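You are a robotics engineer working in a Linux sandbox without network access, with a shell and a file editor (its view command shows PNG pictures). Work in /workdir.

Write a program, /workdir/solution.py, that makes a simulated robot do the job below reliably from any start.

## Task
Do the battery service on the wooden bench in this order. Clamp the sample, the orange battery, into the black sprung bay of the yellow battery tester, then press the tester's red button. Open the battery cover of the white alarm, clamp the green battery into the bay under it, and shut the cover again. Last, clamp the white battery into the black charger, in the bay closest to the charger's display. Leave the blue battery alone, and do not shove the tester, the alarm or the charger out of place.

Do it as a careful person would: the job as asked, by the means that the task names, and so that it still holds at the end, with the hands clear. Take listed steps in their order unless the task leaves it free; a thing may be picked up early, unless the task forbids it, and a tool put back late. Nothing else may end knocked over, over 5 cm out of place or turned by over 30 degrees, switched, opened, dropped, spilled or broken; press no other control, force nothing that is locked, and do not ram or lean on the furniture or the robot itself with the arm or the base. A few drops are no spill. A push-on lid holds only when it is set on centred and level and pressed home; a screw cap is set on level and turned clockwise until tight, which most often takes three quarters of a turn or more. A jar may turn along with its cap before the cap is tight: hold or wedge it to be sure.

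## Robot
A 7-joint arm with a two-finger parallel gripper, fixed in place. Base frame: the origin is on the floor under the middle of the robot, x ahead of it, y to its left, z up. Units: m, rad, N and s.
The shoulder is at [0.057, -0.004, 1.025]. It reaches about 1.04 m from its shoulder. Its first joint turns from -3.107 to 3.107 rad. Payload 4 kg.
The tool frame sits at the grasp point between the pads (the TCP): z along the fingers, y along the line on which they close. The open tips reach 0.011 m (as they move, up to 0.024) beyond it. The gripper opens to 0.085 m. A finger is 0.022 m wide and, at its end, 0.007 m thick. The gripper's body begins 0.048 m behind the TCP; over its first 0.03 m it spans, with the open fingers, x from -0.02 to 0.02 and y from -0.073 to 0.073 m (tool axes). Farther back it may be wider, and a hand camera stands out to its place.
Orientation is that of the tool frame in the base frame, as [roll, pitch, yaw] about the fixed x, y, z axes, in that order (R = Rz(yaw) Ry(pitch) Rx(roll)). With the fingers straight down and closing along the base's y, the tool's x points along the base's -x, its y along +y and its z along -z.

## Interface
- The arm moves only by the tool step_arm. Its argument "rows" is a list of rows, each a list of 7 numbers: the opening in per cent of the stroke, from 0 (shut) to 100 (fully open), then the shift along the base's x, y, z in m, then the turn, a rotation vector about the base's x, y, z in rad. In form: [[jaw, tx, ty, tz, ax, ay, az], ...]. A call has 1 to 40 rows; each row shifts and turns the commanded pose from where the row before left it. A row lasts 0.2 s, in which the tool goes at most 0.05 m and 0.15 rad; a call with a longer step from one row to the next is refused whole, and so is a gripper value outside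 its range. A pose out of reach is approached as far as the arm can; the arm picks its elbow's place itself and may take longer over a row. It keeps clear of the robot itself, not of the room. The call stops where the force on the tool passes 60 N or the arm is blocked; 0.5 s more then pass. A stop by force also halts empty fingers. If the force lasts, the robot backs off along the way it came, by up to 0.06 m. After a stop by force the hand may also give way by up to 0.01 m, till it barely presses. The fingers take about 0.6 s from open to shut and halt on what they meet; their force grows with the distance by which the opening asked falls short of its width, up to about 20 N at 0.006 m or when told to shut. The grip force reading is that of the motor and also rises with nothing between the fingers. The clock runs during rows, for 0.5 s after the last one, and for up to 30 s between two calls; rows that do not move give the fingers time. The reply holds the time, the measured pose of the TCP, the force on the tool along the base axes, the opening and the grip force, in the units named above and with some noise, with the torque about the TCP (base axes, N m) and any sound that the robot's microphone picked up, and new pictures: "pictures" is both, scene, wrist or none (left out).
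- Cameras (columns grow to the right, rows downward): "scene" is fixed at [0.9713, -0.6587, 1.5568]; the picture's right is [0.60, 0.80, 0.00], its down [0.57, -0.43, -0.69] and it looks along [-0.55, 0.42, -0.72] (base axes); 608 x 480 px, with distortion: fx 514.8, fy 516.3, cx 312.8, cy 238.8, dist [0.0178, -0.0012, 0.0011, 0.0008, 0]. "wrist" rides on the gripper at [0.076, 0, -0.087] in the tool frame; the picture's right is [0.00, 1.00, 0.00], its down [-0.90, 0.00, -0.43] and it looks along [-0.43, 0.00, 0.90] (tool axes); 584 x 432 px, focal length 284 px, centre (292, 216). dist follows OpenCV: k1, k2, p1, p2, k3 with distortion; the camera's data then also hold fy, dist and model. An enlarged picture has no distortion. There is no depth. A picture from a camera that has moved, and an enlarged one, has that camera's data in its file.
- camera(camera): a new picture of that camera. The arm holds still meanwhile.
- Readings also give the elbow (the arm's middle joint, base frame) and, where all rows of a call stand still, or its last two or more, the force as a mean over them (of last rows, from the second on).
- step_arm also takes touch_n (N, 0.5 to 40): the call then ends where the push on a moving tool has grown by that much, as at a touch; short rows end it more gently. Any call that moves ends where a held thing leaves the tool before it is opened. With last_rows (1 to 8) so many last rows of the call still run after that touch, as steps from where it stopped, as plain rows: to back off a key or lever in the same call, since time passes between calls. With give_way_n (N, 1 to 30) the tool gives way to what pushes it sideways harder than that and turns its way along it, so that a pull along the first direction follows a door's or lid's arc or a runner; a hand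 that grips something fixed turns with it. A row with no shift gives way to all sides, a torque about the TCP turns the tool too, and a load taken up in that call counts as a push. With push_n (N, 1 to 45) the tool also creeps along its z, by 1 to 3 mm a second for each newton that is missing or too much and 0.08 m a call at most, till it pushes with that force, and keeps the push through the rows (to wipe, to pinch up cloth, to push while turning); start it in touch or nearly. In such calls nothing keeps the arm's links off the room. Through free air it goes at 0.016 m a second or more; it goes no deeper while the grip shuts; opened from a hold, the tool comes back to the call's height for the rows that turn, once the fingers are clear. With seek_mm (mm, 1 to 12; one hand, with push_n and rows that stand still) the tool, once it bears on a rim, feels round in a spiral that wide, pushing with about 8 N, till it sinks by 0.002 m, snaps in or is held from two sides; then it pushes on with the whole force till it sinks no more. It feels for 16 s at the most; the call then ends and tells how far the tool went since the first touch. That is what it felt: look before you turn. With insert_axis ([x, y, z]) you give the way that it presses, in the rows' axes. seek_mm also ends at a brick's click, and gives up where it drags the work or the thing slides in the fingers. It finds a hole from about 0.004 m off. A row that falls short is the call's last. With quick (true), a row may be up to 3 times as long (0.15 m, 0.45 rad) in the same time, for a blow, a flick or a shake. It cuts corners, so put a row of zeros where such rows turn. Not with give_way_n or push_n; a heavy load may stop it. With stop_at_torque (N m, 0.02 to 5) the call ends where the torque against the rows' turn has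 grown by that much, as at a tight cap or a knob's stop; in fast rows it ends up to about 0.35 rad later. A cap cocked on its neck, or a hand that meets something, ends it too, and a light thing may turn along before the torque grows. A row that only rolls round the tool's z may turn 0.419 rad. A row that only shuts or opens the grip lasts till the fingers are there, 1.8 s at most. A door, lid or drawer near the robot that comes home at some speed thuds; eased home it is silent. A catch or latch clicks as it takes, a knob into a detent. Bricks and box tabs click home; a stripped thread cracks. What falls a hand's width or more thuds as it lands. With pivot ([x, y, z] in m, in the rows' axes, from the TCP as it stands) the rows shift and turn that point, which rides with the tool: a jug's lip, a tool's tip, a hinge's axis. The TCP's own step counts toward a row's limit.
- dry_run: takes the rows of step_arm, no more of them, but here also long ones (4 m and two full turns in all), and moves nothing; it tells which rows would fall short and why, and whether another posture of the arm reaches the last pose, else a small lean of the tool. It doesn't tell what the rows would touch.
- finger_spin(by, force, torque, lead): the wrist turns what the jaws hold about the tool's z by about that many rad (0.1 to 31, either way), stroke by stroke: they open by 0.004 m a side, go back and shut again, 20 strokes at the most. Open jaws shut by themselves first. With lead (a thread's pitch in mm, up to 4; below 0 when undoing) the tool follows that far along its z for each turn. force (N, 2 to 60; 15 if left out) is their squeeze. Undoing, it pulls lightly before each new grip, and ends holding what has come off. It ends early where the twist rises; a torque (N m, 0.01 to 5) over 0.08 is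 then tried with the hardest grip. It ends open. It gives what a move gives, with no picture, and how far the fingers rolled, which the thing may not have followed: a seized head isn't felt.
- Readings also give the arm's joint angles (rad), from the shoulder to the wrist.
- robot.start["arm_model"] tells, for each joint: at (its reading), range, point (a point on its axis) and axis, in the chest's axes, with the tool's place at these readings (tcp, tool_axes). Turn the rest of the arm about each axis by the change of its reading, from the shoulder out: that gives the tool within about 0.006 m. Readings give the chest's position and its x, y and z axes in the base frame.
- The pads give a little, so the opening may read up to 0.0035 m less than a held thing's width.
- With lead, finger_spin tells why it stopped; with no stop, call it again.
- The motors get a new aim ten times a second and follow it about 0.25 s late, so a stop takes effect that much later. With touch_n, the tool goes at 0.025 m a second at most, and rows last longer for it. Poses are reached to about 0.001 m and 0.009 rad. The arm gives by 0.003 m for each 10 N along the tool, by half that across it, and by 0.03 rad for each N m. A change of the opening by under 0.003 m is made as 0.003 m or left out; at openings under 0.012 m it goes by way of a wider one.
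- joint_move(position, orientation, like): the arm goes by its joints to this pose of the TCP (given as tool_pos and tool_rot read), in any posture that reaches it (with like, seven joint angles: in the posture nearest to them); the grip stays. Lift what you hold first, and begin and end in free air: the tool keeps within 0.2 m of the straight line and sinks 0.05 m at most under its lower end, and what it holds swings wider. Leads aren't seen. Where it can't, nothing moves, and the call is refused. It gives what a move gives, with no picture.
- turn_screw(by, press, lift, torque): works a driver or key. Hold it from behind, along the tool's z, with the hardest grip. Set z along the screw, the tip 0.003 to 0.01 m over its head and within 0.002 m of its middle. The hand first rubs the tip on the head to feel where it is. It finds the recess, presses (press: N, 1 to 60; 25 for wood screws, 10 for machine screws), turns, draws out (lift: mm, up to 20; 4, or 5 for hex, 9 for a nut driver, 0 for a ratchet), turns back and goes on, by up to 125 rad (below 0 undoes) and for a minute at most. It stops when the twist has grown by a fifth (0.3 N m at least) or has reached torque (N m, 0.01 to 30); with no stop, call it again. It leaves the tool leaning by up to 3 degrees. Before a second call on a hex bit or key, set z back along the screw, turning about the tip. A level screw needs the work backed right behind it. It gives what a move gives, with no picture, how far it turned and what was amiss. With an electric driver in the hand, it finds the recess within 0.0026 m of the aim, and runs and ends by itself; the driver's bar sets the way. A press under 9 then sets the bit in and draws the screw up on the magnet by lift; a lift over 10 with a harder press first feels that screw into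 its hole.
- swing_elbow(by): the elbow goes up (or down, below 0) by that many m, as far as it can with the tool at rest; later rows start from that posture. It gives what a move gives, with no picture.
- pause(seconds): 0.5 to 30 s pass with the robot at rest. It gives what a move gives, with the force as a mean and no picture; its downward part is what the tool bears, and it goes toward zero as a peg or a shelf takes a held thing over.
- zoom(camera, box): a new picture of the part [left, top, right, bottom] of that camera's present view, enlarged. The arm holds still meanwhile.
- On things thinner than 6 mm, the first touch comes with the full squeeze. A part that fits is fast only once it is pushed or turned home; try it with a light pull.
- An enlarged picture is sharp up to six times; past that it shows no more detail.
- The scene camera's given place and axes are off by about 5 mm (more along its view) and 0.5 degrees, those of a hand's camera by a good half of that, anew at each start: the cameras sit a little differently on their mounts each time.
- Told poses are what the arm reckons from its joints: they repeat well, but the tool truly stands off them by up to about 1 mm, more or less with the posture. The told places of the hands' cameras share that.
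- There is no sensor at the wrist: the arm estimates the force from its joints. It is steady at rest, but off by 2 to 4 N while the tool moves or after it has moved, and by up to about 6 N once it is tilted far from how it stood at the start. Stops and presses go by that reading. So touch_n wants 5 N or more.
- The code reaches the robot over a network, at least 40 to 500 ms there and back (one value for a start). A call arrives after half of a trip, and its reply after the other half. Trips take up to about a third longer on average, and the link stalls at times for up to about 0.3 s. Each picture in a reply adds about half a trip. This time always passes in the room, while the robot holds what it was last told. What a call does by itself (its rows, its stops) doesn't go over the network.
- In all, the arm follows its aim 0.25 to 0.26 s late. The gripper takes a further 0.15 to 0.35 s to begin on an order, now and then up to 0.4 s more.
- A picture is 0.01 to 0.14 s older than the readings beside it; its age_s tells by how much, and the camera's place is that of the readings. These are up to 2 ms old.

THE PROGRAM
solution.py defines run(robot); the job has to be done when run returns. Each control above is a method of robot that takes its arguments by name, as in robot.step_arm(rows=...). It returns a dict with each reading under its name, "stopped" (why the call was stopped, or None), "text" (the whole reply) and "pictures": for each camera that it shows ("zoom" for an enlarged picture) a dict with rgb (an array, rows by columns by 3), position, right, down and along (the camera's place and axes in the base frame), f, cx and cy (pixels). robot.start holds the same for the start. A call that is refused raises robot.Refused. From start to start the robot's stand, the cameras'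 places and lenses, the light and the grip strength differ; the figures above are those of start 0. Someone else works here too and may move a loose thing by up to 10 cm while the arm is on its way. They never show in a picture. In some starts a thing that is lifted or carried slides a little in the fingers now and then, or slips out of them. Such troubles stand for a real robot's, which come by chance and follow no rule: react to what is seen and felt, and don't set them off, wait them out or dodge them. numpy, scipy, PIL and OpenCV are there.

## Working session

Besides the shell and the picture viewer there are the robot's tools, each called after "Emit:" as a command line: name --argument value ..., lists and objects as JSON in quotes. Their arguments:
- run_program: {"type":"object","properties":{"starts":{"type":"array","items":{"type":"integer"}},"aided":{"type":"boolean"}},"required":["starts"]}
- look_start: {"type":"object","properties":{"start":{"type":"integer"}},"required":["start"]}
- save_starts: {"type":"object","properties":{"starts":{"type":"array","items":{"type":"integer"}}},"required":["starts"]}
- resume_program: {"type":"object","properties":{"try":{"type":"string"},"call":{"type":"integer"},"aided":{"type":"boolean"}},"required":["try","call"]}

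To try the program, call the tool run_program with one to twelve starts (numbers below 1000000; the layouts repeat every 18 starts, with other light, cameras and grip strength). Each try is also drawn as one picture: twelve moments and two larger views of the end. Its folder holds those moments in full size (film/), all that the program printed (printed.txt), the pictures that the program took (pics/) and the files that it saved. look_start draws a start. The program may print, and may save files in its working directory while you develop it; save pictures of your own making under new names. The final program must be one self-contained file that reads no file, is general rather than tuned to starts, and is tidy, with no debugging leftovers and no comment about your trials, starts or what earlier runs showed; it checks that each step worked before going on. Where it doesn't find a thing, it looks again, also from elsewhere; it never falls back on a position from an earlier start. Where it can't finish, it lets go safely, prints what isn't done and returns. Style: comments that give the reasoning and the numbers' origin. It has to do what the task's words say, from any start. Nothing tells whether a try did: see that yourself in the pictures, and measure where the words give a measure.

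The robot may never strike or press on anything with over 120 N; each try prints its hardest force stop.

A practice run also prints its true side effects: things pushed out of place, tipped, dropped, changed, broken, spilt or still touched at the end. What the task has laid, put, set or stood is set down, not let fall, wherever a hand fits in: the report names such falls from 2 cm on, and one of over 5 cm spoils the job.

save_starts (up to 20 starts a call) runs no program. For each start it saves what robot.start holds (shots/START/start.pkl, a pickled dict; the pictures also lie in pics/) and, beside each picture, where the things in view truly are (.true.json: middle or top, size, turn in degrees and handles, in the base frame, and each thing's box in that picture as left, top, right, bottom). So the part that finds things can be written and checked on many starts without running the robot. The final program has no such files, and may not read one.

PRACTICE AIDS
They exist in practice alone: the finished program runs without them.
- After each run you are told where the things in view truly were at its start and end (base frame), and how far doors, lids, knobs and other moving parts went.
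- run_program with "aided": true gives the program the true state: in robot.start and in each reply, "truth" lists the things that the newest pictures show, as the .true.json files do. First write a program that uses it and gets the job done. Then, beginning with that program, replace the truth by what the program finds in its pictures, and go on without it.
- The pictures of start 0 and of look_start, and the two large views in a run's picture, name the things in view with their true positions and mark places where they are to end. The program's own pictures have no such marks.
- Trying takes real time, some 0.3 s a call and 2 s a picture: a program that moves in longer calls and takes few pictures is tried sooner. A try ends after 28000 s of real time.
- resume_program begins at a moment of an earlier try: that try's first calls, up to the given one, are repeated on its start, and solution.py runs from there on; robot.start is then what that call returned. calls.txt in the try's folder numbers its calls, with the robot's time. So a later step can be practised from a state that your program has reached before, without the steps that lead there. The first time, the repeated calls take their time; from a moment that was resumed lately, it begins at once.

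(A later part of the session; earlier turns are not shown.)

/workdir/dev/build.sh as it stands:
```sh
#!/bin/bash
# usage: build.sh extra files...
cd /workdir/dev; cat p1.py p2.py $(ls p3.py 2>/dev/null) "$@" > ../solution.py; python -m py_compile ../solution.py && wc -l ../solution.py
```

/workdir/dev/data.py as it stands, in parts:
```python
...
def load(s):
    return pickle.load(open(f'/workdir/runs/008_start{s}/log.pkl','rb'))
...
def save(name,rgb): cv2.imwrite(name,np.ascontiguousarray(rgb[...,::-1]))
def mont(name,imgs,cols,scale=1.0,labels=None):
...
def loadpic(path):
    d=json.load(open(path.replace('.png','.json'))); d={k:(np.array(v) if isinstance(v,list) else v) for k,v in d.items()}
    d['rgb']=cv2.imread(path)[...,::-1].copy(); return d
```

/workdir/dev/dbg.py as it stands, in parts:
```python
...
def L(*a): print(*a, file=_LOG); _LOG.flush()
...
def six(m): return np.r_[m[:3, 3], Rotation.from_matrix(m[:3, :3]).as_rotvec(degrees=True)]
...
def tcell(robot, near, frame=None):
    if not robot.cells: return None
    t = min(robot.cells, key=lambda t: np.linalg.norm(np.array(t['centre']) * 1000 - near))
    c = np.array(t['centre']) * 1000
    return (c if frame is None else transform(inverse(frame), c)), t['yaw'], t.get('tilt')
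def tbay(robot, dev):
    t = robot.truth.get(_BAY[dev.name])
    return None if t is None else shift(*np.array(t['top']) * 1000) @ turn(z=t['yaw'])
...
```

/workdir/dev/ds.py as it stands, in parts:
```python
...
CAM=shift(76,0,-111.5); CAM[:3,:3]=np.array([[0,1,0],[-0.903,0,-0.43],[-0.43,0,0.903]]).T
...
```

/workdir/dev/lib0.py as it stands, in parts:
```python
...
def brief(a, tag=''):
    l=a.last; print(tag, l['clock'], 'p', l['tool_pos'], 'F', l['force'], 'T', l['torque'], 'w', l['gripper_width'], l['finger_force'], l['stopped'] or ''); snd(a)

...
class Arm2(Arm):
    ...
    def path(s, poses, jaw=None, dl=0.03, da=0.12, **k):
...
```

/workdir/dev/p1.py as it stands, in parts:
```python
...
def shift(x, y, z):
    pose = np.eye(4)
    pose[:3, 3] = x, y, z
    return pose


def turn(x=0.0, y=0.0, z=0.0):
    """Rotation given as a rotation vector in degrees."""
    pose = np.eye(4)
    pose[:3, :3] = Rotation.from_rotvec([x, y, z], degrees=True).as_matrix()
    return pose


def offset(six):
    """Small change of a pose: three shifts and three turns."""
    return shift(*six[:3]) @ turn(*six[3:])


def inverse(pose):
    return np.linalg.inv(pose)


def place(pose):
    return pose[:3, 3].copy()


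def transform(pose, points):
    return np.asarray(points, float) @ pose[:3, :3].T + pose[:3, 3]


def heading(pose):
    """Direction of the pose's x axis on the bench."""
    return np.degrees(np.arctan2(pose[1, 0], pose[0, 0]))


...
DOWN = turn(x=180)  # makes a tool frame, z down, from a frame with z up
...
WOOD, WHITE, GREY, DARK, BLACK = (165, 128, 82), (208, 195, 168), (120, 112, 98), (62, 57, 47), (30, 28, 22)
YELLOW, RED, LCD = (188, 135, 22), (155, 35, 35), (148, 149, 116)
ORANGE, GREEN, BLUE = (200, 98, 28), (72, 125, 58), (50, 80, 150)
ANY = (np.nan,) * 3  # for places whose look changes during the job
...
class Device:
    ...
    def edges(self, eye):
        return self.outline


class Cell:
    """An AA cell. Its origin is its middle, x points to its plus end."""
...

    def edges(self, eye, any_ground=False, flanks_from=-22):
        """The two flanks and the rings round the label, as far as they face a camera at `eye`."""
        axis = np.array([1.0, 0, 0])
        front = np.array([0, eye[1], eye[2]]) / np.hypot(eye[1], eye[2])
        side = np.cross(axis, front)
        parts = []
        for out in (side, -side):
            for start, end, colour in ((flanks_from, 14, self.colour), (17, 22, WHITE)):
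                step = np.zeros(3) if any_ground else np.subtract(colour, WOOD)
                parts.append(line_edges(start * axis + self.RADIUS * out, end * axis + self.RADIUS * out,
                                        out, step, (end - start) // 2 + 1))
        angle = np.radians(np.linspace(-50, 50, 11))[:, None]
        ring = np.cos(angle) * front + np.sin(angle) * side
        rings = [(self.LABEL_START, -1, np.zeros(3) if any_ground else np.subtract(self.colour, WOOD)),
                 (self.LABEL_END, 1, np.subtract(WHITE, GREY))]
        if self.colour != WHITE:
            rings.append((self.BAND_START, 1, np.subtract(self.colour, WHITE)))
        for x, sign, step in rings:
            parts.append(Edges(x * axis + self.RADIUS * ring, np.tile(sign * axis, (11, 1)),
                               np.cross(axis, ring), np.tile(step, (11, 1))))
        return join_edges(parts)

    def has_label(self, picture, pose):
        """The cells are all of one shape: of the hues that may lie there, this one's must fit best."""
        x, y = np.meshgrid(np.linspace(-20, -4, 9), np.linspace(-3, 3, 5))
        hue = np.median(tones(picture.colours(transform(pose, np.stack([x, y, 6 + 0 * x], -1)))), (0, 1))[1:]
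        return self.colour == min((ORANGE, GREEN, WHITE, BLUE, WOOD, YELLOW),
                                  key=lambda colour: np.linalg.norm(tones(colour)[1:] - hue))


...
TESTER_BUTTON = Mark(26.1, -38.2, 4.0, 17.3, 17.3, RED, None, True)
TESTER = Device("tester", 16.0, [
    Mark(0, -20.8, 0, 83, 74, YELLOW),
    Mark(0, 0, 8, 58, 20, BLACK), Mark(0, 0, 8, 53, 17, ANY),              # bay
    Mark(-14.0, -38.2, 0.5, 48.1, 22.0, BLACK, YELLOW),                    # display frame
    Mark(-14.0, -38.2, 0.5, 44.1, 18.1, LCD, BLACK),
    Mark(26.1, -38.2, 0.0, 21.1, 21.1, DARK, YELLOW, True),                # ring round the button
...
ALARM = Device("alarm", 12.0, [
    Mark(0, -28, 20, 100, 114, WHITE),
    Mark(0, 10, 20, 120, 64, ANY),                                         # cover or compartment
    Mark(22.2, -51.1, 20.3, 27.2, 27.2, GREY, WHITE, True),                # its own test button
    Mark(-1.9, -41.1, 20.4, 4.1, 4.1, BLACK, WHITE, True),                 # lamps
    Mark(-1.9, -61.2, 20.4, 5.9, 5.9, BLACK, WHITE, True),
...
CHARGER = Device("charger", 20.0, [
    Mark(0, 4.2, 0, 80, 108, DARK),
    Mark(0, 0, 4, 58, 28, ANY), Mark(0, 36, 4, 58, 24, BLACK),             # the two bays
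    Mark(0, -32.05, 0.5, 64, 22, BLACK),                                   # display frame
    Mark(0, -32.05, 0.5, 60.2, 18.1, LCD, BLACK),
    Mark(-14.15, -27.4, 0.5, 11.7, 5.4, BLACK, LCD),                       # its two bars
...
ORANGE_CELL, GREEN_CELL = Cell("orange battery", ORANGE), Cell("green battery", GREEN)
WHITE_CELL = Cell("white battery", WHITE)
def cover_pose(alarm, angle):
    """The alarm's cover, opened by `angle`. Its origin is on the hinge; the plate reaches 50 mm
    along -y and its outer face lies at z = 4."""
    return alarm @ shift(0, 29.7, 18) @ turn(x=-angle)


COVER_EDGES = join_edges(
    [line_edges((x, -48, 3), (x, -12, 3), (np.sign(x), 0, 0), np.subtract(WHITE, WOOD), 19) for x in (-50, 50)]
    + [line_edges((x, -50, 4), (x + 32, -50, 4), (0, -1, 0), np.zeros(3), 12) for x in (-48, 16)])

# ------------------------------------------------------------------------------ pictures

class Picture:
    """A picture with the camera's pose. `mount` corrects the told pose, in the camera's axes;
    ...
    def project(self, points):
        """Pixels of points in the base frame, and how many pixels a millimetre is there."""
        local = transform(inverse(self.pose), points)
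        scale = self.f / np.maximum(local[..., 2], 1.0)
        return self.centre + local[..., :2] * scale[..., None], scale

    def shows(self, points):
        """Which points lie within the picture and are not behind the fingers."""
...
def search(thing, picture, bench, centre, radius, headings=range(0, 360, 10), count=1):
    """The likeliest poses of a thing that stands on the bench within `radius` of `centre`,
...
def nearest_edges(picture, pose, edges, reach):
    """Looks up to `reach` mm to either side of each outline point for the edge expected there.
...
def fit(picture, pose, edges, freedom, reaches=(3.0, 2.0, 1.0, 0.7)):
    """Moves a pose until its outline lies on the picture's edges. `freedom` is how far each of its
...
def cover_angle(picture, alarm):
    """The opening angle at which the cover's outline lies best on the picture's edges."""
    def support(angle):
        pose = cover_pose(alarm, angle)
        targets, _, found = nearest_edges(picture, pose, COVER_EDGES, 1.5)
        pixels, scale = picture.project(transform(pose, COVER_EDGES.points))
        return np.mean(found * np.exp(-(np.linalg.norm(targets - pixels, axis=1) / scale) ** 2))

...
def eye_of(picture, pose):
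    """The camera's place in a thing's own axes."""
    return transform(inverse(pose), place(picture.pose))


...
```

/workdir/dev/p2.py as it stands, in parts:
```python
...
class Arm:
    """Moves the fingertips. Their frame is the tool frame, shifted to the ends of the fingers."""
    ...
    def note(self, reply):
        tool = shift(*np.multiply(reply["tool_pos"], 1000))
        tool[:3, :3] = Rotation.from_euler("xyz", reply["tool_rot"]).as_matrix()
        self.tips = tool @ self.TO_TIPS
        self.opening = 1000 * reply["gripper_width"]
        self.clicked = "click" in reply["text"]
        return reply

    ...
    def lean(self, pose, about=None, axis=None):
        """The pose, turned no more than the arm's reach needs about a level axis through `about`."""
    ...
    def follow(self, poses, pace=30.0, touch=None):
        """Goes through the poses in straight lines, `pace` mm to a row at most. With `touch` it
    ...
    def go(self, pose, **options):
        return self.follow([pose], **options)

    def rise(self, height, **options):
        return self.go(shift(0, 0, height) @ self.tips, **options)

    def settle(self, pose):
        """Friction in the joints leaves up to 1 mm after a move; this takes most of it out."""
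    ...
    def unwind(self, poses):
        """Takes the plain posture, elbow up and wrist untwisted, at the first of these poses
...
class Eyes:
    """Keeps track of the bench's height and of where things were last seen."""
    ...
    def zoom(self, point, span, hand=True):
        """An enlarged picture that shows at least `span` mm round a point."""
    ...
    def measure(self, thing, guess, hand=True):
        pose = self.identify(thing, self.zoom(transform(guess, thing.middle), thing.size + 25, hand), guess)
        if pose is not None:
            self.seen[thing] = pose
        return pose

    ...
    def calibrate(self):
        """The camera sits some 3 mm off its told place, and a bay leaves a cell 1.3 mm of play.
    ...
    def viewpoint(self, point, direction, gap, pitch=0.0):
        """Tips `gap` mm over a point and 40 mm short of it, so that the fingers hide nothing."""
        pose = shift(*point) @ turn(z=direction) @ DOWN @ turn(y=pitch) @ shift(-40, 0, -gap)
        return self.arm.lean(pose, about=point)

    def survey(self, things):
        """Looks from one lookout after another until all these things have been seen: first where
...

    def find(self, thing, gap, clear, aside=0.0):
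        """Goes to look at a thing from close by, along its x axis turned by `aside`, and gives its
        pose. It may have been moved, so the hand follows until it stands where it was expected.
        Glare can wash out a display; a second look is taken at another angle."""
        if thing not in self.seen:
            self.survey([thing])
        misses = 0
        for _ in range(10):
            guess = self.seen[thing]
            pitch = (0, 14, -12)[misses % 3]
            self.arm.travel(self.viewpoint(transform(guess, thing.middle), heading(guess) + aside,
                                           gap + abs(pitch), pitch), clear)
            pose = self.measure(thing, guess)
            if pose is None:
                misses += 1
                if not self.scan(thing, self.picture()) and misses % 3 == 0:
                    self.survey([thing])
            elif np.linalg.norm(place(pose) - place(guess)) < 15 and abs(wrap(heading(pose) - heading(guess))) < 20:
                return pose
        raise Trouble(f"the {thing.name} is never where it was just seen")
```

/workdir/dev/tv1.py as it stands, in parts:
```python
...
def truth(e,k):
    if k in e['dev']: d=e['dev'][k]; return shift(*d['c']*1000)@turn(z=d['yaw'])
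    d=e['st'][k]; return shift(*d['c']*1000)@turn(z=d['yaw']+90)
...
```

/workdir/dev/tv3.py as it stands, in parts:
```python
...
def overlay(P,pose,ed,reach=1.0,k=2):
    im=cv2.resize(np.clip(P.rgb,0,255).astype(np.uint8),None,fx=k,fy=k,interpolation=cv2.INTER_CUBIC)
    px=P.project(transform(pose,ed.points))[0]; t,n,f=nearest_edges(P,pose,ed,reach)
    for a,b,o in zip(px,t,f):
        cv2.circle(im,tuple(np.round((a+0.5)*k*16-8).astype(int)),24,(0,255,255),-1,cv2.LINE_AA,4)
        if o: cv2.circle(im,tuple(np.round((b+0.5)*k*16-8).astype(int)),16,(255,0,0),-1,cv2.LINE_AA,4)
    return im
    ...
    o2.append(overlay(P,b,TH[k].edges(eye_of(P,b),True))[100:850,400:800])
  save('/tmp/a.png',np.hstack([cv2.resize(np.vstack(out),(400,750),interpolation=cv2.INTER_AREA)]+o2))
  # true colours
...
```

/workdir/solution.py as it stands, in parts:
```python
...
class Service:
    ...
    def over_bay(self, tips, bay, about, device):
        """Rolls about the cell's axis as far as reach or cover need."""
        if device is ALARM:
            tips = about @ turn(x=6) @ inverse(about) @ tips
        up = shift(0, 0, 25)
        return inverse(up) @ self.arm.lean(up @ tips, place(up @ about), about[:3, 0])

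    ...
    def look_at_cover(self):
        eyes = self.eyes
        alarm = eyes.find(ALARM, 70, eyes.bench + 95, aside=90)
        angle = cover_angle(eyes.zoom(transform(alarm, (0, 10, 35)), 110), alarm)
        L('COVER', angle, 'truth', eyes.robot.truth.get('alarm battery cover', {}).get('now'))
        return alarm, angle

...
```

```bash
cd /workdir/dev; cat > rd.py <<'E'
# run data: maps logged zoom calls to pictures
import re,glob,os
from tv3 import *
import p1
from ds import CAM
GRIP = shift(0, 0, -4) @ DOWN @ turn(y=8) @ shift(10, 0, 0)
def runpics(run):
    d=f'/workdir/runs/{run}'; log=open(d+'/log.txt').read().split('\n')
    calls=[(i,l) for i,l in enumerate(log) if re.match(r'\d+ (zoom|camera) ',l)]
    fs=[f for f in sorted(glob.glob(d+'/pics/*.png')) if not os.path.basename(f).startswith('000')]
    m=re.search(r'MOUNT \[(.*)\]',"\n".join(log)); mount=offset([float(x) for x in m.group(1).split()]) if m else np.eye(4)
    w=loadpic(fs[0]); 
    out=[]
    for (i,l),f in zip(calls,fs):
        j=i+1
        while j<len(log) and not re.match(r'\d+ ',log[j]): j+=1
        out.append(dict(n=int(l.split()[0]),who=l.split()[2],f=f,after=log[i+1:j],mount=mount))
    return out
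E
cat > tv11.py <<'E'
from rd import *
M=offset([0.9,-1,-1.9,.1,-.1,-.1])
R=[r for r in runpics('013_start0') if 'in_hand' in r['who']]
d=pickle.load(open('/workdir/shots/0/start.pkl','rb'))
tool=shift(*np.multiply(d['tool_pos'],1000)); tool[:3,:3]=Rotation.from_euler('xyz',d['tool_rot']).as_matrix()
cam=inverse(tool@shift(0,0,24.5))@Picture(d['pictures']['wrist']).told; print(six(cam))
out=[]
for r,c in zip(R,[ORANGE_CELL]*2+[GREEN_CELL]*2+[WHITE_CELL]*2):
    P=Picture(loadpic(r['f']),M); g=P.told@inverse(cam)@GRIP; ed=c.edges(eye_of(P,g),True,6)
    p,q=fit(P,g,ed,(3,0,0,0,0,0),(2,1,.7)); print(six(inverse(g)@p),q)
    t,n,f=nearest_edges(P,p,ed,1.0); px,sc=P.project(transform(p,ed.points)); m=((t-px)*n).sum(1)/sc
    print(np.where(f,m,np.nan).round(1)); out.append(overlay(P,p,ed)[0:864,380:790])
save('/tmp/a.png',np.hstack(out)[::1,::1])
im=cv2.imread('/tmp/a.png'); cv2.imwrite('/tmp/a.png',cv2.resize(im,None,fx=.75,fy=.75,interpolation=cv2.INTER_AREA))
E
python tv11.py
```

```text
[  75.03    0.02 -110.65  -19.96  -19.96   88.38]
[ 0.1 -0.  -0.   0.   0.  -0. ] 0.9183673469387755
[-0.  -0.1 -0.1 -0.1 -0.1 -0.  -0.1 -0.1  0.2  0.1  0.2  0.2  0.2  0.4  0.3  0.4  0.2  0.5  0.6 -0.1 -0.1  0.1 -0.1  0.7  0.6  0.5  0.3  0.6  0.6  0.6  0.4  0.1  0.   0.1  0.1  0.1  0.1  0.  -0.2
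 -0.1 -0.1 -0.1 -0.1 -0.1 -0.1 -0.  -0.   0.  -0. ]
[ 0.01 -0.    0.    0.   -0.   -0.  ] 0.8163265306122449
[ 0.   0.1  0.  -0.   0.   0.   0.  -0.   0.2  0.2  0.2  0.2  0.2  0.3  0.3  0.3  0.2  0.4  0.5  0.6  0.6 -0.1 -0.1  0.6  0.5  0.4  0.2  0.   0.   0.   0.1  0.1  0.1  0.8  0.8  0.8  0.8  0.1 -0.1
 -0.  -0.1 -0.   0.  -0.1  0.   0.   0.   0.1  0. ]
[-2.02  0.    0.    0.    0.   -0.  ] 0.8775510204081632
[-0.  -0.  -0.  -0.   0.   0.1  0.1  0.1  0.1  0.1  0.1  0.1  0.1  0.2  0.1  0.   0.3  0.5  0.6  0.7 -0.   0.6 -0.   0.7  0.6  0.5  0.3 -0.   0.1  0.1  0.1  0.1  0.1  0.1  0.9  0.8  0.9  0.1 -0.1
  0.  -0.   0.   0.  -0.1  0.   0.  -0.   0.  -0. ]
[-2.26  0.    0.   -0.   -0.   -0.  ] 0.8571428571428571
[-0.  -0.  -0.1 -0.2 -0.2  0.   0.   0.   0.1  0.2  0.1  0.1  0.2  0.2  0.3  0.3  0.3  0.6  0.   0.6 -0.   0.3  0.3  0.7  0.7  0.5  0.3  0.6  0.6  0.6  0.1  0.1  0.   0.1  0.1  0.1  0.2  0.1 -0.2
 -0.1 -0.1 -0.1 -0.  -0.  -0.   0.  -0.   0.   0. ]
[-0.13 -0.    0.   -0.   -0.    0.  ] 0.9473684210526315
[-0.  -0.1 -0.1 -0.  -0.1 -0.1 -0.1 -0.1  0.2  0.3  0.2  0.2  0.3  0.3  0.3  0.3  0.  -0.   0.1  0.2  0.4  0.7 -0.   0.   0.  -0.   0.4 -0.2  0.5  0.5  0.3  0.9 -0.   0.   0.   0.   0.  -0. ]
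[-0.17  0.    0.    0.   -0.    0.  ] 0.8947368421052632
[-0.  -0.   0.  -0.   0.   0.1  0.  -0.   0.2  0.3  0.2  0.2  0.3  0.3  0.3  0.3  0.2  0.1  0.4  0.4  0.7  0.8 -0.1  0.   0.6  0.6  0.4  0.6  0.6 -0.   0.1  0.9  0.   0.   0.1  0.1  0.   0. ]
```

View /tmp/a.png

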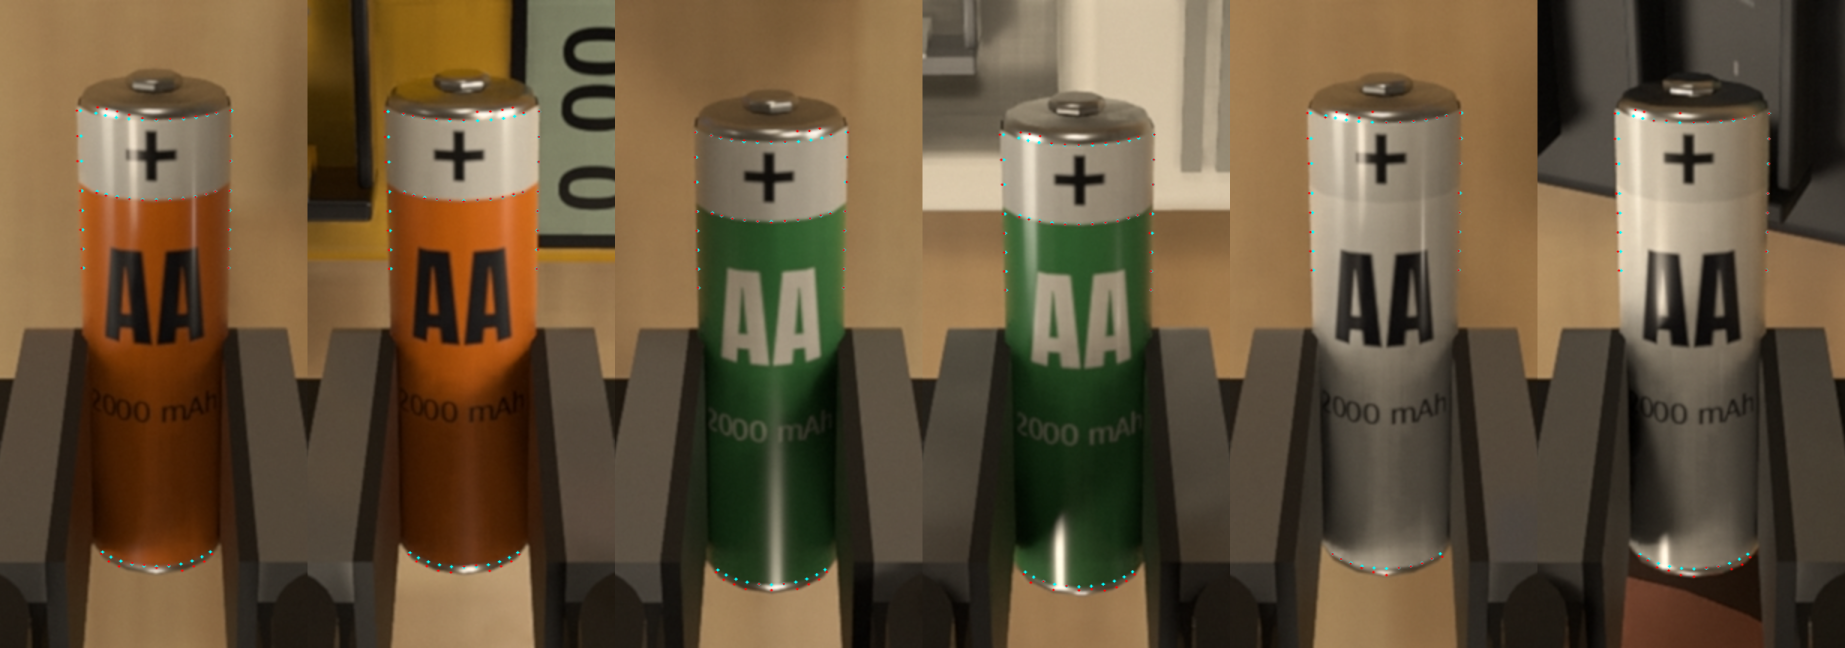

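```bash
cd /workdir/dev; grep -h "^cal\|MOUNT" ../runs/013_start1/log.txt; grep "INBAY\|INHAND\|COVER\|PRESS\|SHUT\|BUTTON\|LAY\|^TOUCH" ../runs/013_start1/log.txt | sed 's/array//g' | cut -c1-200; cat > tv12.py <<'E'
from rd import *
out=[]
for run in ('013_start0','013_start1'):
    R=[r for r in runpics(run) if r['who'].startswith('zoom<in_bay')]
    out+=[loadpic(r['f'])['rgb'][:,130:450] for r in R]
mont('/tmp/a.png',out,6,1)
out=[]
for run in ('013_start0','013_start1'):
    R=[r for r in runpics(run) if r['who'].startswith('zoom<look_at')]
    out+=[loadpic(r['f'])['rgb'] for r in R][:5]
mont('/tmp/b.png',out,5,0.65)
E
python tv12.py
```

```text
TOUCH -2.3
INHAND [ 0.   0.   2.3 -0.   0.4 -0. ] 1.0 truth (([ 1.1, -1. , -1.4]), 135.0, 90)
INHAND [-0.4 -0.   0.  -0.   0.5 -0. ] 0.55 truth (([ 0.1,  0.8, -0.9]), -45.0, 97)
  LAY lift 0 off [-0.4 -0.4  0.1]
INBAY [(([ 1.4, -0.1, 17.3,  0. ,  3.2,  0. ]), 0.97), (([ 1.5, -0.1, 17.4,  0. ,  2.9, -0. ]), 0.97)] True truth (([ 0.7,  0.7, 14. ]), -45.0, 100)
  PRESS 16 [-0.2 -0.7 -2.4]
INBAY [(([-0. , -0.2, 11.2,  0.1,  3.7,  0.8]), 0.92), (([ 0.9, -0. , 10. ,  0. , -3.8, -0.2]), 0.95)] True truth (([0.7, 0.7, 7. ]), -46.0, 90)
  BUTTON True [-0.2  0.1 -2.3]
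COVER -1 truth -0.0
COVER 48 truth 48.9
COVER -2 truth 104.0
TOUCH -2.4
INHAND [-0.2  0.   0.2  0.   1.2 -0. ] 0.59 truth (([-0.9,  1. , -1.3]), -45.0, 90)
INHAND [-1.8  0.   0.9 -0.   1.1  0. ] 0.98 truth (([-1. , -1.4, -1.4]), 135.0, 98)
  LAY lift 0.9 off [0.3 0.5 2.2]
INBAY [(([ 0.8, -0.2, 14.8, -0. ,  7. , -0.2]), 0.96), (([ 0.9, -0.3, 15.2, -0. ,  6.1, -0.3]), 0.96)] True truth (([-0.,  0., 13.]), 135.0, 100)
  PRESS 16 [-1.   0.8 -1.3]
INBAY [(([ 0.3,  0. , 10.9,  0. ,  1.2,  0.1]), 0.99), (([  6.7,  -4.4,  33.6,  -0. , -17.8,  -2.2]), 0.87)] True truth (([0.7, 0.7, 7. ]), 136.0, 90)
COVER -2 truth 104.0
COVER 10 truth 13.0
  SHUT 16 True [ 0.2 -0.3 -0.3]
COVER -1 truth -0.0
TOUCH -2.8
INHAND [ 5.2  0.   2.2 -0.  -0.3  0. ] 1.0 truth (([ 6.3, -1.1, -1.5]), 135.0, 90)
INHAND [3.9 0.  0.2 0.  1.5 0. ] 0.84 truth (([ 5.7, -1.6, -1.5]), 135.0, 99)
  LAY lift 0 off [ 0.1 -0.4  2. ]
INBAY [(([ 1.5, -0.3, 17.3, -0. ,  5.5, -0.1]), 1.0), (([ 1.5, -0.3, 17.3, -0. ,  5.1, -0.1]), 0.98)] True truth (([ 0.7,  0.7, 14. ]), 134.0, 98)
  PRESS 16 [-0.8  1.   0.4]
INBAY [(([ 1.5,  0.4, 12.4, -0.1, -2.1, -1.5]), 0.95), (([ 1. ,  0.5, 12. , -0. , -4.6, -1.8]), 0.98)] True truth (([0. , 1.4, 8. ]), 134.0, 87)
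```

View /tmp/a.png

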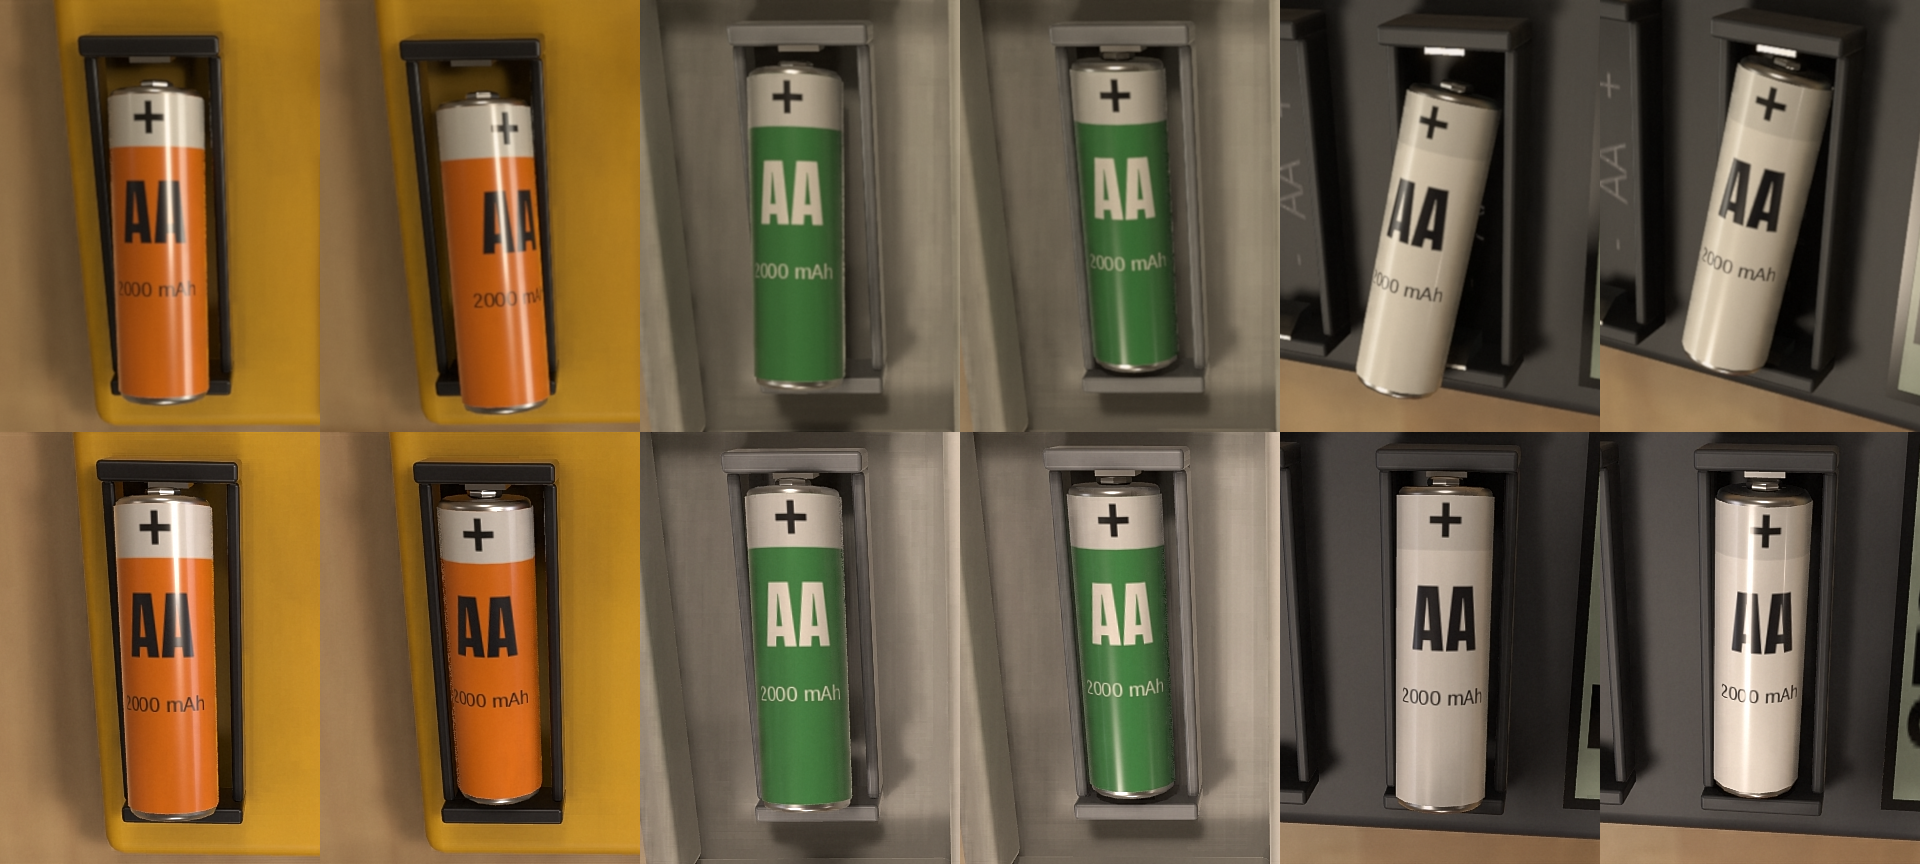

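View /tmp/b.png

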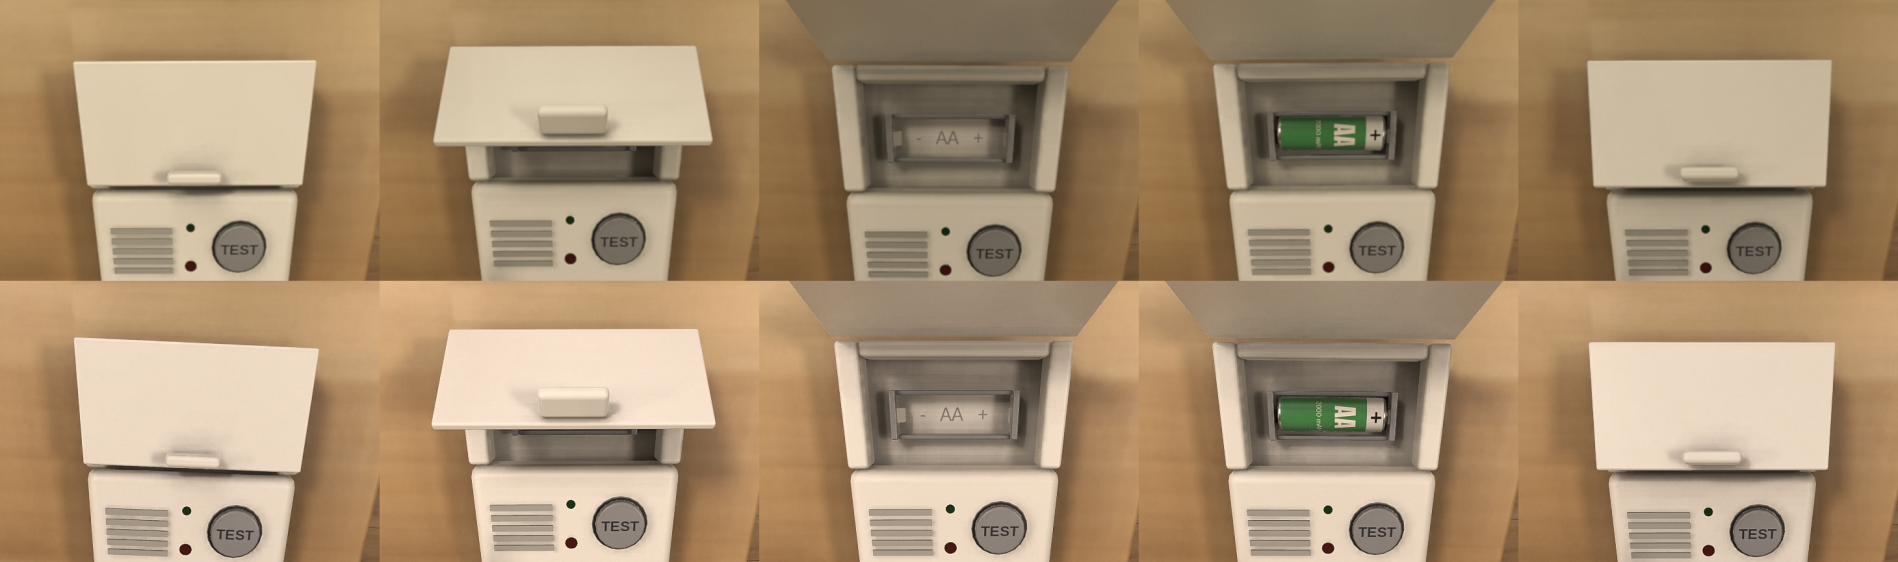

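```bash
cd /workdir/dev; cat > tv13.py <<'E'
from rd import *
LAID = shift(0.5, 0, 12.8) @ turn(y=11); SEATED=shift(0.5,0,7.2)
for run,M in (('013_start0',offset([0.9,-1,-1.9,.1,-.1,-.1])),):
  for run in ('013_start0','013_start1'):
    A=runpics(run)
    for i,r in enumerate(A):
        if not r['who'].startswith('zoom<in_bay'): continue
        k=sum(a['who'].startswith('zoom<in_bay') for a in A[:i])//2; cell=[ORANGE_CELL,GREEN_CELL,WHITE_CELL][k]; dev=[TESTER,ALARM,CHARGER][k]
        l=[x for x in A[i-1]['after'] if ' fit ' in x][-1]; v=[float(x) for x in re.findall(r'-?\d+\.?\d*',l)]
        Mm=M if run[-1]=='0' else np.eye(4)
        P0=Picture(loadpic(A[i-1]['f']),Mm); b=shift(*v[:3])@turn(z=v[3]); bay,q=fit(P0,b,dev.edges(0),(3,3,0 if run[-1]=='0' or 1 else 3,0,0,3))
        P=Picture(loadpic(r['f']),Mm); s=''
        for h in (LAID,SEATED):
            F=[fit(P,bay@shift(dx,0,0)@h,cell.edges(eye_of(P,bay@h),True),(2,2,0,0,0,3),(2,1.2,.7)) for dx in (0,-3)]
            p,q=max(F,key=lambda a:a[1]); e=inverse(bay)@p; s+=f' {place(e)[:2].round(1)} {heading(e):.1f} q{q:.2f} |'
        print(s, [x for x in r['after'] if 'INBAY' in x][0].split('truth')[1].replace('array',''))
E
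python tv13.py
```

```text
 [-2.1 -0.5] -0.2 q0.82 | [-1.5  0.1] -0.6 q0.68 |  (([-2.1, -0.7, 12. ]), -45.0, 103)
 [-3.4  0.5] 2.3 q0.78 | [-2.7 -0.9] -0.3 q0.61 |  (([-2.8, -1.4, 12. ]), -52.0, 103)
 [-0.9  1.3] -1.7 q0.96 | [-0.2  1.5] -0.3 q0.62 |  (([-0.7,  2.1, 12. ]), 134.0, 103)
 [-0.5  0.4] 1.1 q0.92 | [0.1 1. ] -0.0 q0.96 |  (([0.7, 0.7, 7. ]), 135.0, 90)
 [-2.7  1.4] -4.9 q0.61 | [-2.1 -1. ] -0.0 q0.62 |  (([-3.5,  3.6, 13. ]), 127.0, 103)
 [-3.3  0.4] -6.0 q0.42 | [-1.6 -0.7] 5.4 q0.33 |  (([ 0.5,  2.2, 11. ]), 120.0, 98)
 [-0.1  0.1] 1.2 q0.95 | [0.5 0.6] 0.3 q0.57 |  (([ 0.7,  0.7, 14. ]), -45.0, 100)
 [-0.7 -0.6] 1.4 q0.79 | [-0.1  0.1] 0.3 q0.96 |  (([0.7, 0.7, 7. ]), -46.0, 90)
 [ 0.1 -0.2] 0.4 q0.97 | [0.7 0.6] -0.6 q0.77 |  (([-0.,  0., 13.]), 135.0, 100)
 [-0.5 -0.4] 1.1 q0.97 | [-0.   0.4] -0.2 q0.94 |  (([0.7, 0.7, 7. ]), 136.0, 90)
 [ 0.2 -0.2] 0.3 q0.95 | [-3.2  0.1] -0.4 q0.79 |  (([ 0.7,  0.7, 14. ]), 134.0, 98)
 [-1.2  0.2] 0.0 q0.89 | [-0.6  0.7] -1.7 q1.00 |  (([0. , 1.4, 8. ]), 134.0, 87)
```

```bash
cd /workdir/dev; python - <<'E'
s=open('p1.py').read()
s=s.replace('''    def edges(self, eye, any_ground=False, flanks_from=-22):
        """The two flanks and the rings round the label, as far as they face a camera at `eye`."""
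''','''    def edges(self, eye, ground=WOOD, flanks_from=-22):
        """The two flanks and the rings round the label, as far as they face a camera at `eye`.
        `ground` is the colour behind the cell."""
''')
s=s.replace("step = np.zeros(3) if any_ground else np.subtract(colour, WOOD)","step = np.nan_to_num(np.subtract(colour, ground))")
s=s.replace("np.zeros(3) if any_ground else np.subtract(self.colour, WOOD))","np.nan_to_num(np.subtract(self.colour, ground)))")
s=s.replace("ORANGE, GREEN, BLUE =","SHADE, ORANGE, GREEN, BLUE =").replace("= (200, 98, 28), (72","= (90, 85, 75), (200, 98, 28), (72")
open('p1.py','w').write(s)
E
sed -i 's/bay@h),True)/bay@h),SHADE)/' tv13.py; python tv13.py
```

```text
 [-2.1 -0.5] -0.2 q0.81 | [-1.5 -0.1] -1.2 q0.57 |  (([-2.1, -0.7, 12. ]), -45.0, 103)
 [-3.3 -2.1] 1.8 q0.94 | [-2.7 -0.9] -0.4 q0.53 |  (([-2.8, -1.4, 12. ]), -52.0, 103)
 [-0.8  1.3] -1.4 q0.52 | [-0.3  2. ] -2.4 q0.36 |  (([-0.7,  2.1, 12. ]), 134.0, 103)
 [-0.5  0.5] 0.3 q0.34 | [0. 1.] -0.3 q0.45 |  (([0.7, 0.7, 7. ]), 135.0, 90)
 [-3.1  2. ] -6.9 q0.55 | [-1.5  0.4] 2.7 q0.30 |  (([-3.5,  3.6, 13. ]), 127.0, 103)
 [-3.  1.] -0.2 q0.15 | [-2.3 -1.5] 3.5 q0.14 |  (([ 0.5,  2.2, 11. ]), 120.0, 98)
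 [-0.1  0.1] 1.1 q0.99 | [0.5 1.5] -1.0 q0.53 |  (([ 0.7,  0.7, 14. ]), -45.0, 100)
 [-0.6 -0.6] 1.5 q0.78 | [-0.1  0.1] 0.3 q0.96 |  (([0.7, 0.7, 7. ]), -46.0, 90)
 [ 0.1 -0.1] 0.3 q0.95 | [0.7 0.6] -0.7 q0.64 |  (([-0.,  0., 13.]), 135.0, 100)
 [-0.8 -0.6] 2.1 q0.45 | [-0.   0.4] -0.1 q0.61 |  (([0.7, 0.7, 7. ]), 136.0, 90)
 [ 0.3 -0.2] 0.3 q0.92 | [-3.2  0.1] -0.4 q0.77 |  (([ 0.7,  0.7, 14. ]), 134.0, 98)
 [1.7 0.2] -0.4 q0.91 | [-0.6  0.7] -1.7 q1.00 |  (([0. , 1.4, 8. ]), 134.0, 87)
```

```bash
cd /workdir/dev; python - <<'E'
s=open('p1.py').read()
s=s.replace("SHADE, ORANGE, GREEN, BLUE = (90, 85, 75), (200","ORANGE, GREEN, BLUE = (200")
s=s.replace('''        return np.mean(found * np.exp(''','''        found &= picture.shows(transform(pose, COVER_EDGES.points))
        return np.mean(found * np.exp(''')
open('p1.py','w').write(s)
s=open('p2.py').read()
s=s.replace("def find(self, thing, gap, clear, aside=0.0):","def find(self, thing, gap, clear, aside=0.0, point=None):")
s=s.replace("self.viewpoint(transform(guess, thing.middle), heading(guess) + aside,","self.viewpoint(transform(guess, point or thing.middle), heading(guess) + aside,")
open('p2.py','w').write(s)
E
cat > p3.py <<'E'


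# ------------------------------------------------------------------------------ the job

class Service:
    GRIP = shift(0, 0, -4) @ DOWN @ turn(y=8) @ shift(10, 0, 0)
    LAID = shift(0, 0, 12.8) @ turn(y=11)
    SEATED = shift(0, 0, Cell.RADIUS)
    TRIES = 6

    def __init__(self, robot):
        self.arm = Arm(robot)
        self.eyes = Eyes(robot, self.arm)

    def prepare(self):
        arm = self.arm
        height = max(arm.tips[2, 3] - arm.shoulder[2], 100)
        arm.unwind([shift(*arm.shoulder) @ turn(z=bearing) @ shift(radius, 0, height) @ DOWN
                    for bearing in (0, -25, 25, -50) for radius in (380, 450)])
        self.eyes.calibrate()
        L('MOUNT', np.array2string(six(self.eyes.mount), precision=3), self.eyes.bench)
        self.eyes.survey([ALARM, CHARGER, ORANGE_CELL, GREEN_CELL, WHITE_CELL])

    def holding(self):
        return self.arm.asked == 0 and 11 < self.arm.opening < 17

    def pick(self, cell):
        arm, eyes = self.arm, self.eyes
        pose = eyes.find(cell, 45, eyes.bench + 95)
        arm.grip(22)
        arm.go(shift(0, 0, 18) @ pose @ inverse(self.GRIP), touch=8)
        pose = eyes.measure(cell, pose, hand=False)
        if pose is None:
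            return False
        tips = pose @ inverse(self.GRIP)
        arm.settle(shift(0, 0, 16) @ tips)
        arm.go(shift(0, 0, 2) @ tips, touch=6)
        arm.go(shift(0, 0, -14) @ tips, pace=1, touch=6)
        L('TOUCH', round(arm.tips[2, 3] - tips[2, 3], 1))
        tips[2, 3] = arm.tips[2, 3] + 1.7
        arm.settle(tips)
        arm.grip(0)
        arm.rise(40)
        return self.holding()

    def in_hand(self, cell):
        guess = self.arm.tips @ self.GRIP
        picture = self.eyes.zoom(place(guess), 75, hand=False)
        starts = [guess @ shift(x, 0, 0) for x in (0, -3, 3, -6, 6, -9, 9)]
        pose, share = max((fit(picture, p, cell.edges(eye_of(picture, p), ANY, 6), (3, 0, 0, 0, 0, 0), (2, 1, 0.7))
                           for p in starts), key=lambda result: result[1])
        L('INHAND', six(inverse(guess) @ pose)[0].round(1), round(share, 2), 'truth', tcell(self.eyes.robot, place(guess), guess))
        return inverse(self.arm.tips) @ pose

    def rolled(self, tips, about, device):
        """Rolls about the cell's axis as far as reach or cover need."""
        if device is ALARM:
            tips = about @ turn(x=6) @ inverse(about) @ tips
        up = shift(0, 0, 22)
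        return inverse(up) @ self.arm.lean(up @ tips, place(up @ about), about[:3, 0])

    def lay(self, cell, device):
        arm, eyes = self.arm, self.eyes
        bay = eyes.find(device, 30, eyes.bench + 48)
        if not self.holding():
            return False
        grip = self.in_hand(cell)

        def slanted(nub, tilt):
            """The tips' pose that holds the cell's nub at this x, just over the floor."""
            pose = bay @ shift(nub, 0, 7.5) @ turn(y=tilt) @ shift(-Cell.LENGTH / 2, 0, 0)
            return self.rolled(pose @ inverse(grip), pose, device)

        def over_walls(tips):
            x, y = np.meshgrid((-10, 10), np.r_[np.linspace(-14, -7, 15), np.linspace(7, 14, 15)])
            ends = transform(inverse(bay) @ tips, np.stack([x, y, 0 * x], -1))
            return ends[abs(ends[..., 1]) < 10.5][:, 2].min() > 8.8

        tilt = next((t for t in range(13, 22) if over_walls(slanted(26, t))), 22)
        entry = slanted(22.5, max(tilt, 16))
        arm.go(shift(0, 0, 22) @ entry)
        arm.settle(shift(0, 0, 9) @ entry)
        arm.go(entry, pace=1.5, touch=6)
        L('  LAY tilt', tilt, 'off', six(inverse(bay) @ arm.tips)[:3] - six(inverse(bay) @ entry)[:3])
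        early = shift(0, 0, max(0, arm.tips[2, 3] - entry[2, 3]))
        arm.follow([early @ slanted(26, max(tilt, 16)), early @ slanted(27, tilt)], pace=1)
        arm.grip(17.5)
        arm.go(arm.tips @ shift(0, 0, -30), pace=6)
        return True

    def in_bay(self, cell, device, expected):
        eyes = self.eyes
        bay = eyes.find(device, 45, eyes.bench + 48)
        picture = eyes.zoom(transform(bay, (0, 0, 10)), 70)
        edges = cell.edges(eye_of(picture, bay @ expected), ANY)
        pose, share = max((fit(picture, bay @ shift(x, 0, 0) @ expected, edges, (2, 2, 0, 0, 0, 3), (2, 1.2, 0.7))
                           for x in (0, -3)), key=lambda result: result[1])
        error = inverse(bay) @ pose
        L('INBAY', place(error)[:2], round(heading(error), 1), round(share, 2), cell.has_label(picture, pose), 'truth', tcell(eyes.robot, place(bay), tbay(eyes.robot, device)))
        return bay, error

    def press_in(self, bay, device):
        arm = self.arm
        arm.grip(7)
        for x, hover in ((-9, 22), (9, 10)):
            centre = bay @ shift(x, 0, Cell.RADIUS)
            tips = self.rolled(centre @ shift(0, 0, 6.3) @ DOWN, centre, device)
            arm.go(shift(0, 0, hover) @ tips)
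            arm.settle(shift(0, 0, hover * 0.55) @ tips)
            for force in (18, 30):
                arm.rise(-55, pace=1.5, touch=force)
                L('  PRESS', x, force, six(inverse(bay) @ arm.tips)[:3] - six(inverse(bay) @ tips)[:3])
                if arm.tips[2, 3] < tips[2, 3] + 1.5:
                    break
            arm.go(shift(0, 0, 10) @ tips, pace=5)
        arm.rise(20)

    def fit_cell(self, cell, device):
        for _ in range(self.TRIES):
            if self.pick(cell) and self.in_hand(cell) is not None and self.lay(cell, device):
                break
            L('LOST')
        bay, pose = self.in_bay(cell, device, self.LAID)
        self.press_in(bay, device)
        self.in_bay(cell, device, self.SEATED)

    def press_button(self):
        arm = self.arm
        tips = self.eyes.find(TESTER, 45, self.eyes.bench + 48) @ shift(*TESTER_BUTTON[:3]) @ DOWN
        arm.grip(0)
        arm.go(shift(0, 0, 25) @ tips)
        arm.settle(shift(0, 0, 4) @ tips)
        arm.rise(-25, pace=1, touch=12)
        L('  BUTTON', arm.clicked, place(arm.tips) - place(tips))
        arm.rise(40, pace=8)

    def look_at_cover(self):
        eyes = self.eyes
        alarm = eyes.find(ALARM, 60, eyes.bench + 95, aside=90, point=(0, 5, 35))
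        angle = cover_angle(eyes.zoom(transform(alarm, (0, 10, 35)), 125), alarm)
        L('COVER', angle, 'truth', eyes.robot.truth.get('alarm battery cover', {}).get('now'))
        return alarm, angle

    def at_cover(self, alarm, angle, point, pitch, corner):
        """Tips facing the hinge, with their upper (+1) or lower (-1) corner on a point of the cover."""
        point = transform(cover_pose(alarm, angle), point)
        pose = shift(*point) @ turn(z=heading(alarm) + 90) @ DOWN @ turn(y=pitch) @ shift(-11 * corner, 0, 0)
        return self.arm.lean(pose, point, alarm[:3, 0])

    def open_cover(self):
        arm = self.arm
        alarm, angle = self.look_at_cover()
        path = [self.at_cover(alarm, a, (0, -46.7, 6), 50 - a, -1) for a in np.arange(0, 50.1, 2.5)]
        arm.grip(36)
        arm.go(shift(0, 0, 35) @ path[0])
        arm.settle(shift(0, 0, 12) @ path[0])
        arm.go(path[0], touch=6)
        arm.grip(0)
        arm.follow(path[1:])
        arm.grip(36)
        arm.rise(25)
        alarm, angle = self.look_at_cover()
        path = [self.at_cover(alarm, a, (0, -43, 0), 50, 1) for a in np.linspace(37, 106, 15)]
        arm.grip(0)
        arm.follow([shift(0, 0, 35) @ path[0] @ shift(0, 0, -35), path[0] @ shift(0, 0, -35)])
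        arm.follow(path, touch=8)
        arm.go(arm.tips @ shift(0, 0, -40))
        self.look_at_cover()

    def shut_cover(self):
        arm = self.arm
        alarm, angle = self.look_at_cover()
        arm.grip(36)
        path = [self.at_cover(alarm, a, (0, -52, 4), 10, -1) @ shift(0, 0, 9) for a in range(115, 79, -5)]
        path += [self.at_cover(alarm, a, (0, -43, 4), 10, -1) for a in range(75, 9, -5)]
        arm.go(shift(0, 0, 25) @ path[0])
        arm.follow(path, touch=8)
        arm.rise(30)
        alarm, angle = self.look_at_cover()
        arm.grip(0)
        tips = self.at_cover(alarm, 0, (0, -46.7, 13), 0, 0)
        arm.go(shift(0, 0, 25) @ tips)
        for force in (18, 30, 42):
            arm.rise(-60, pace=1.5, touch=force)
            L('  SHUT', force, arm.clicked, six(inverse(alarm) @ arm.tips)[:3] - six(inverse(alarm) @ tips)[:3])
            if arm.clicked:
                break
        arm.rise(30, pace=8)
        self.look_at_cover()


def run(robot):
    service = Service(robot)
    service.prepare()
    service.fit_cell(ORANGE_CELL, TESTER)
    service.press_button()
    service.open_cover()
    service.fit_cell(GREEN_CELL, ALARM)
    service.shut_cover()
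    service.fit_cell(WHITE_CELL, CHARGER)
E
./build.sh dbg.py
cat > brief.sh <<'E'
#!/bin/bash
# usage: brief.sh run-number
for d in /workdir/runs/$1_start*; do echo "== $(basename $d) $(grep -c '^[0-9]' $d/log.txt) calls"; grep "^MOUNT\|INBAY\|INHAND\|COVER\|PRESS\|SHUT\|BUTTON\|LAY\|^TOUCH\|LOST\|left the tool\|thud\|passed its\|REFUSED\|out of reach\|blocked" $d/log.txt | sed 's/array//g; s/[()]//g; s/  */ /g' | cut -c1-150 | tr '\n' ';' | sed 's/;TOUCH/\nTOUCH/g; s/; BUTTON/\nBUTTON/'; echo; tail -3 $d/printed.txt; done
E
chmod +x brief.sh
```

```text
940 ../solution.py
```

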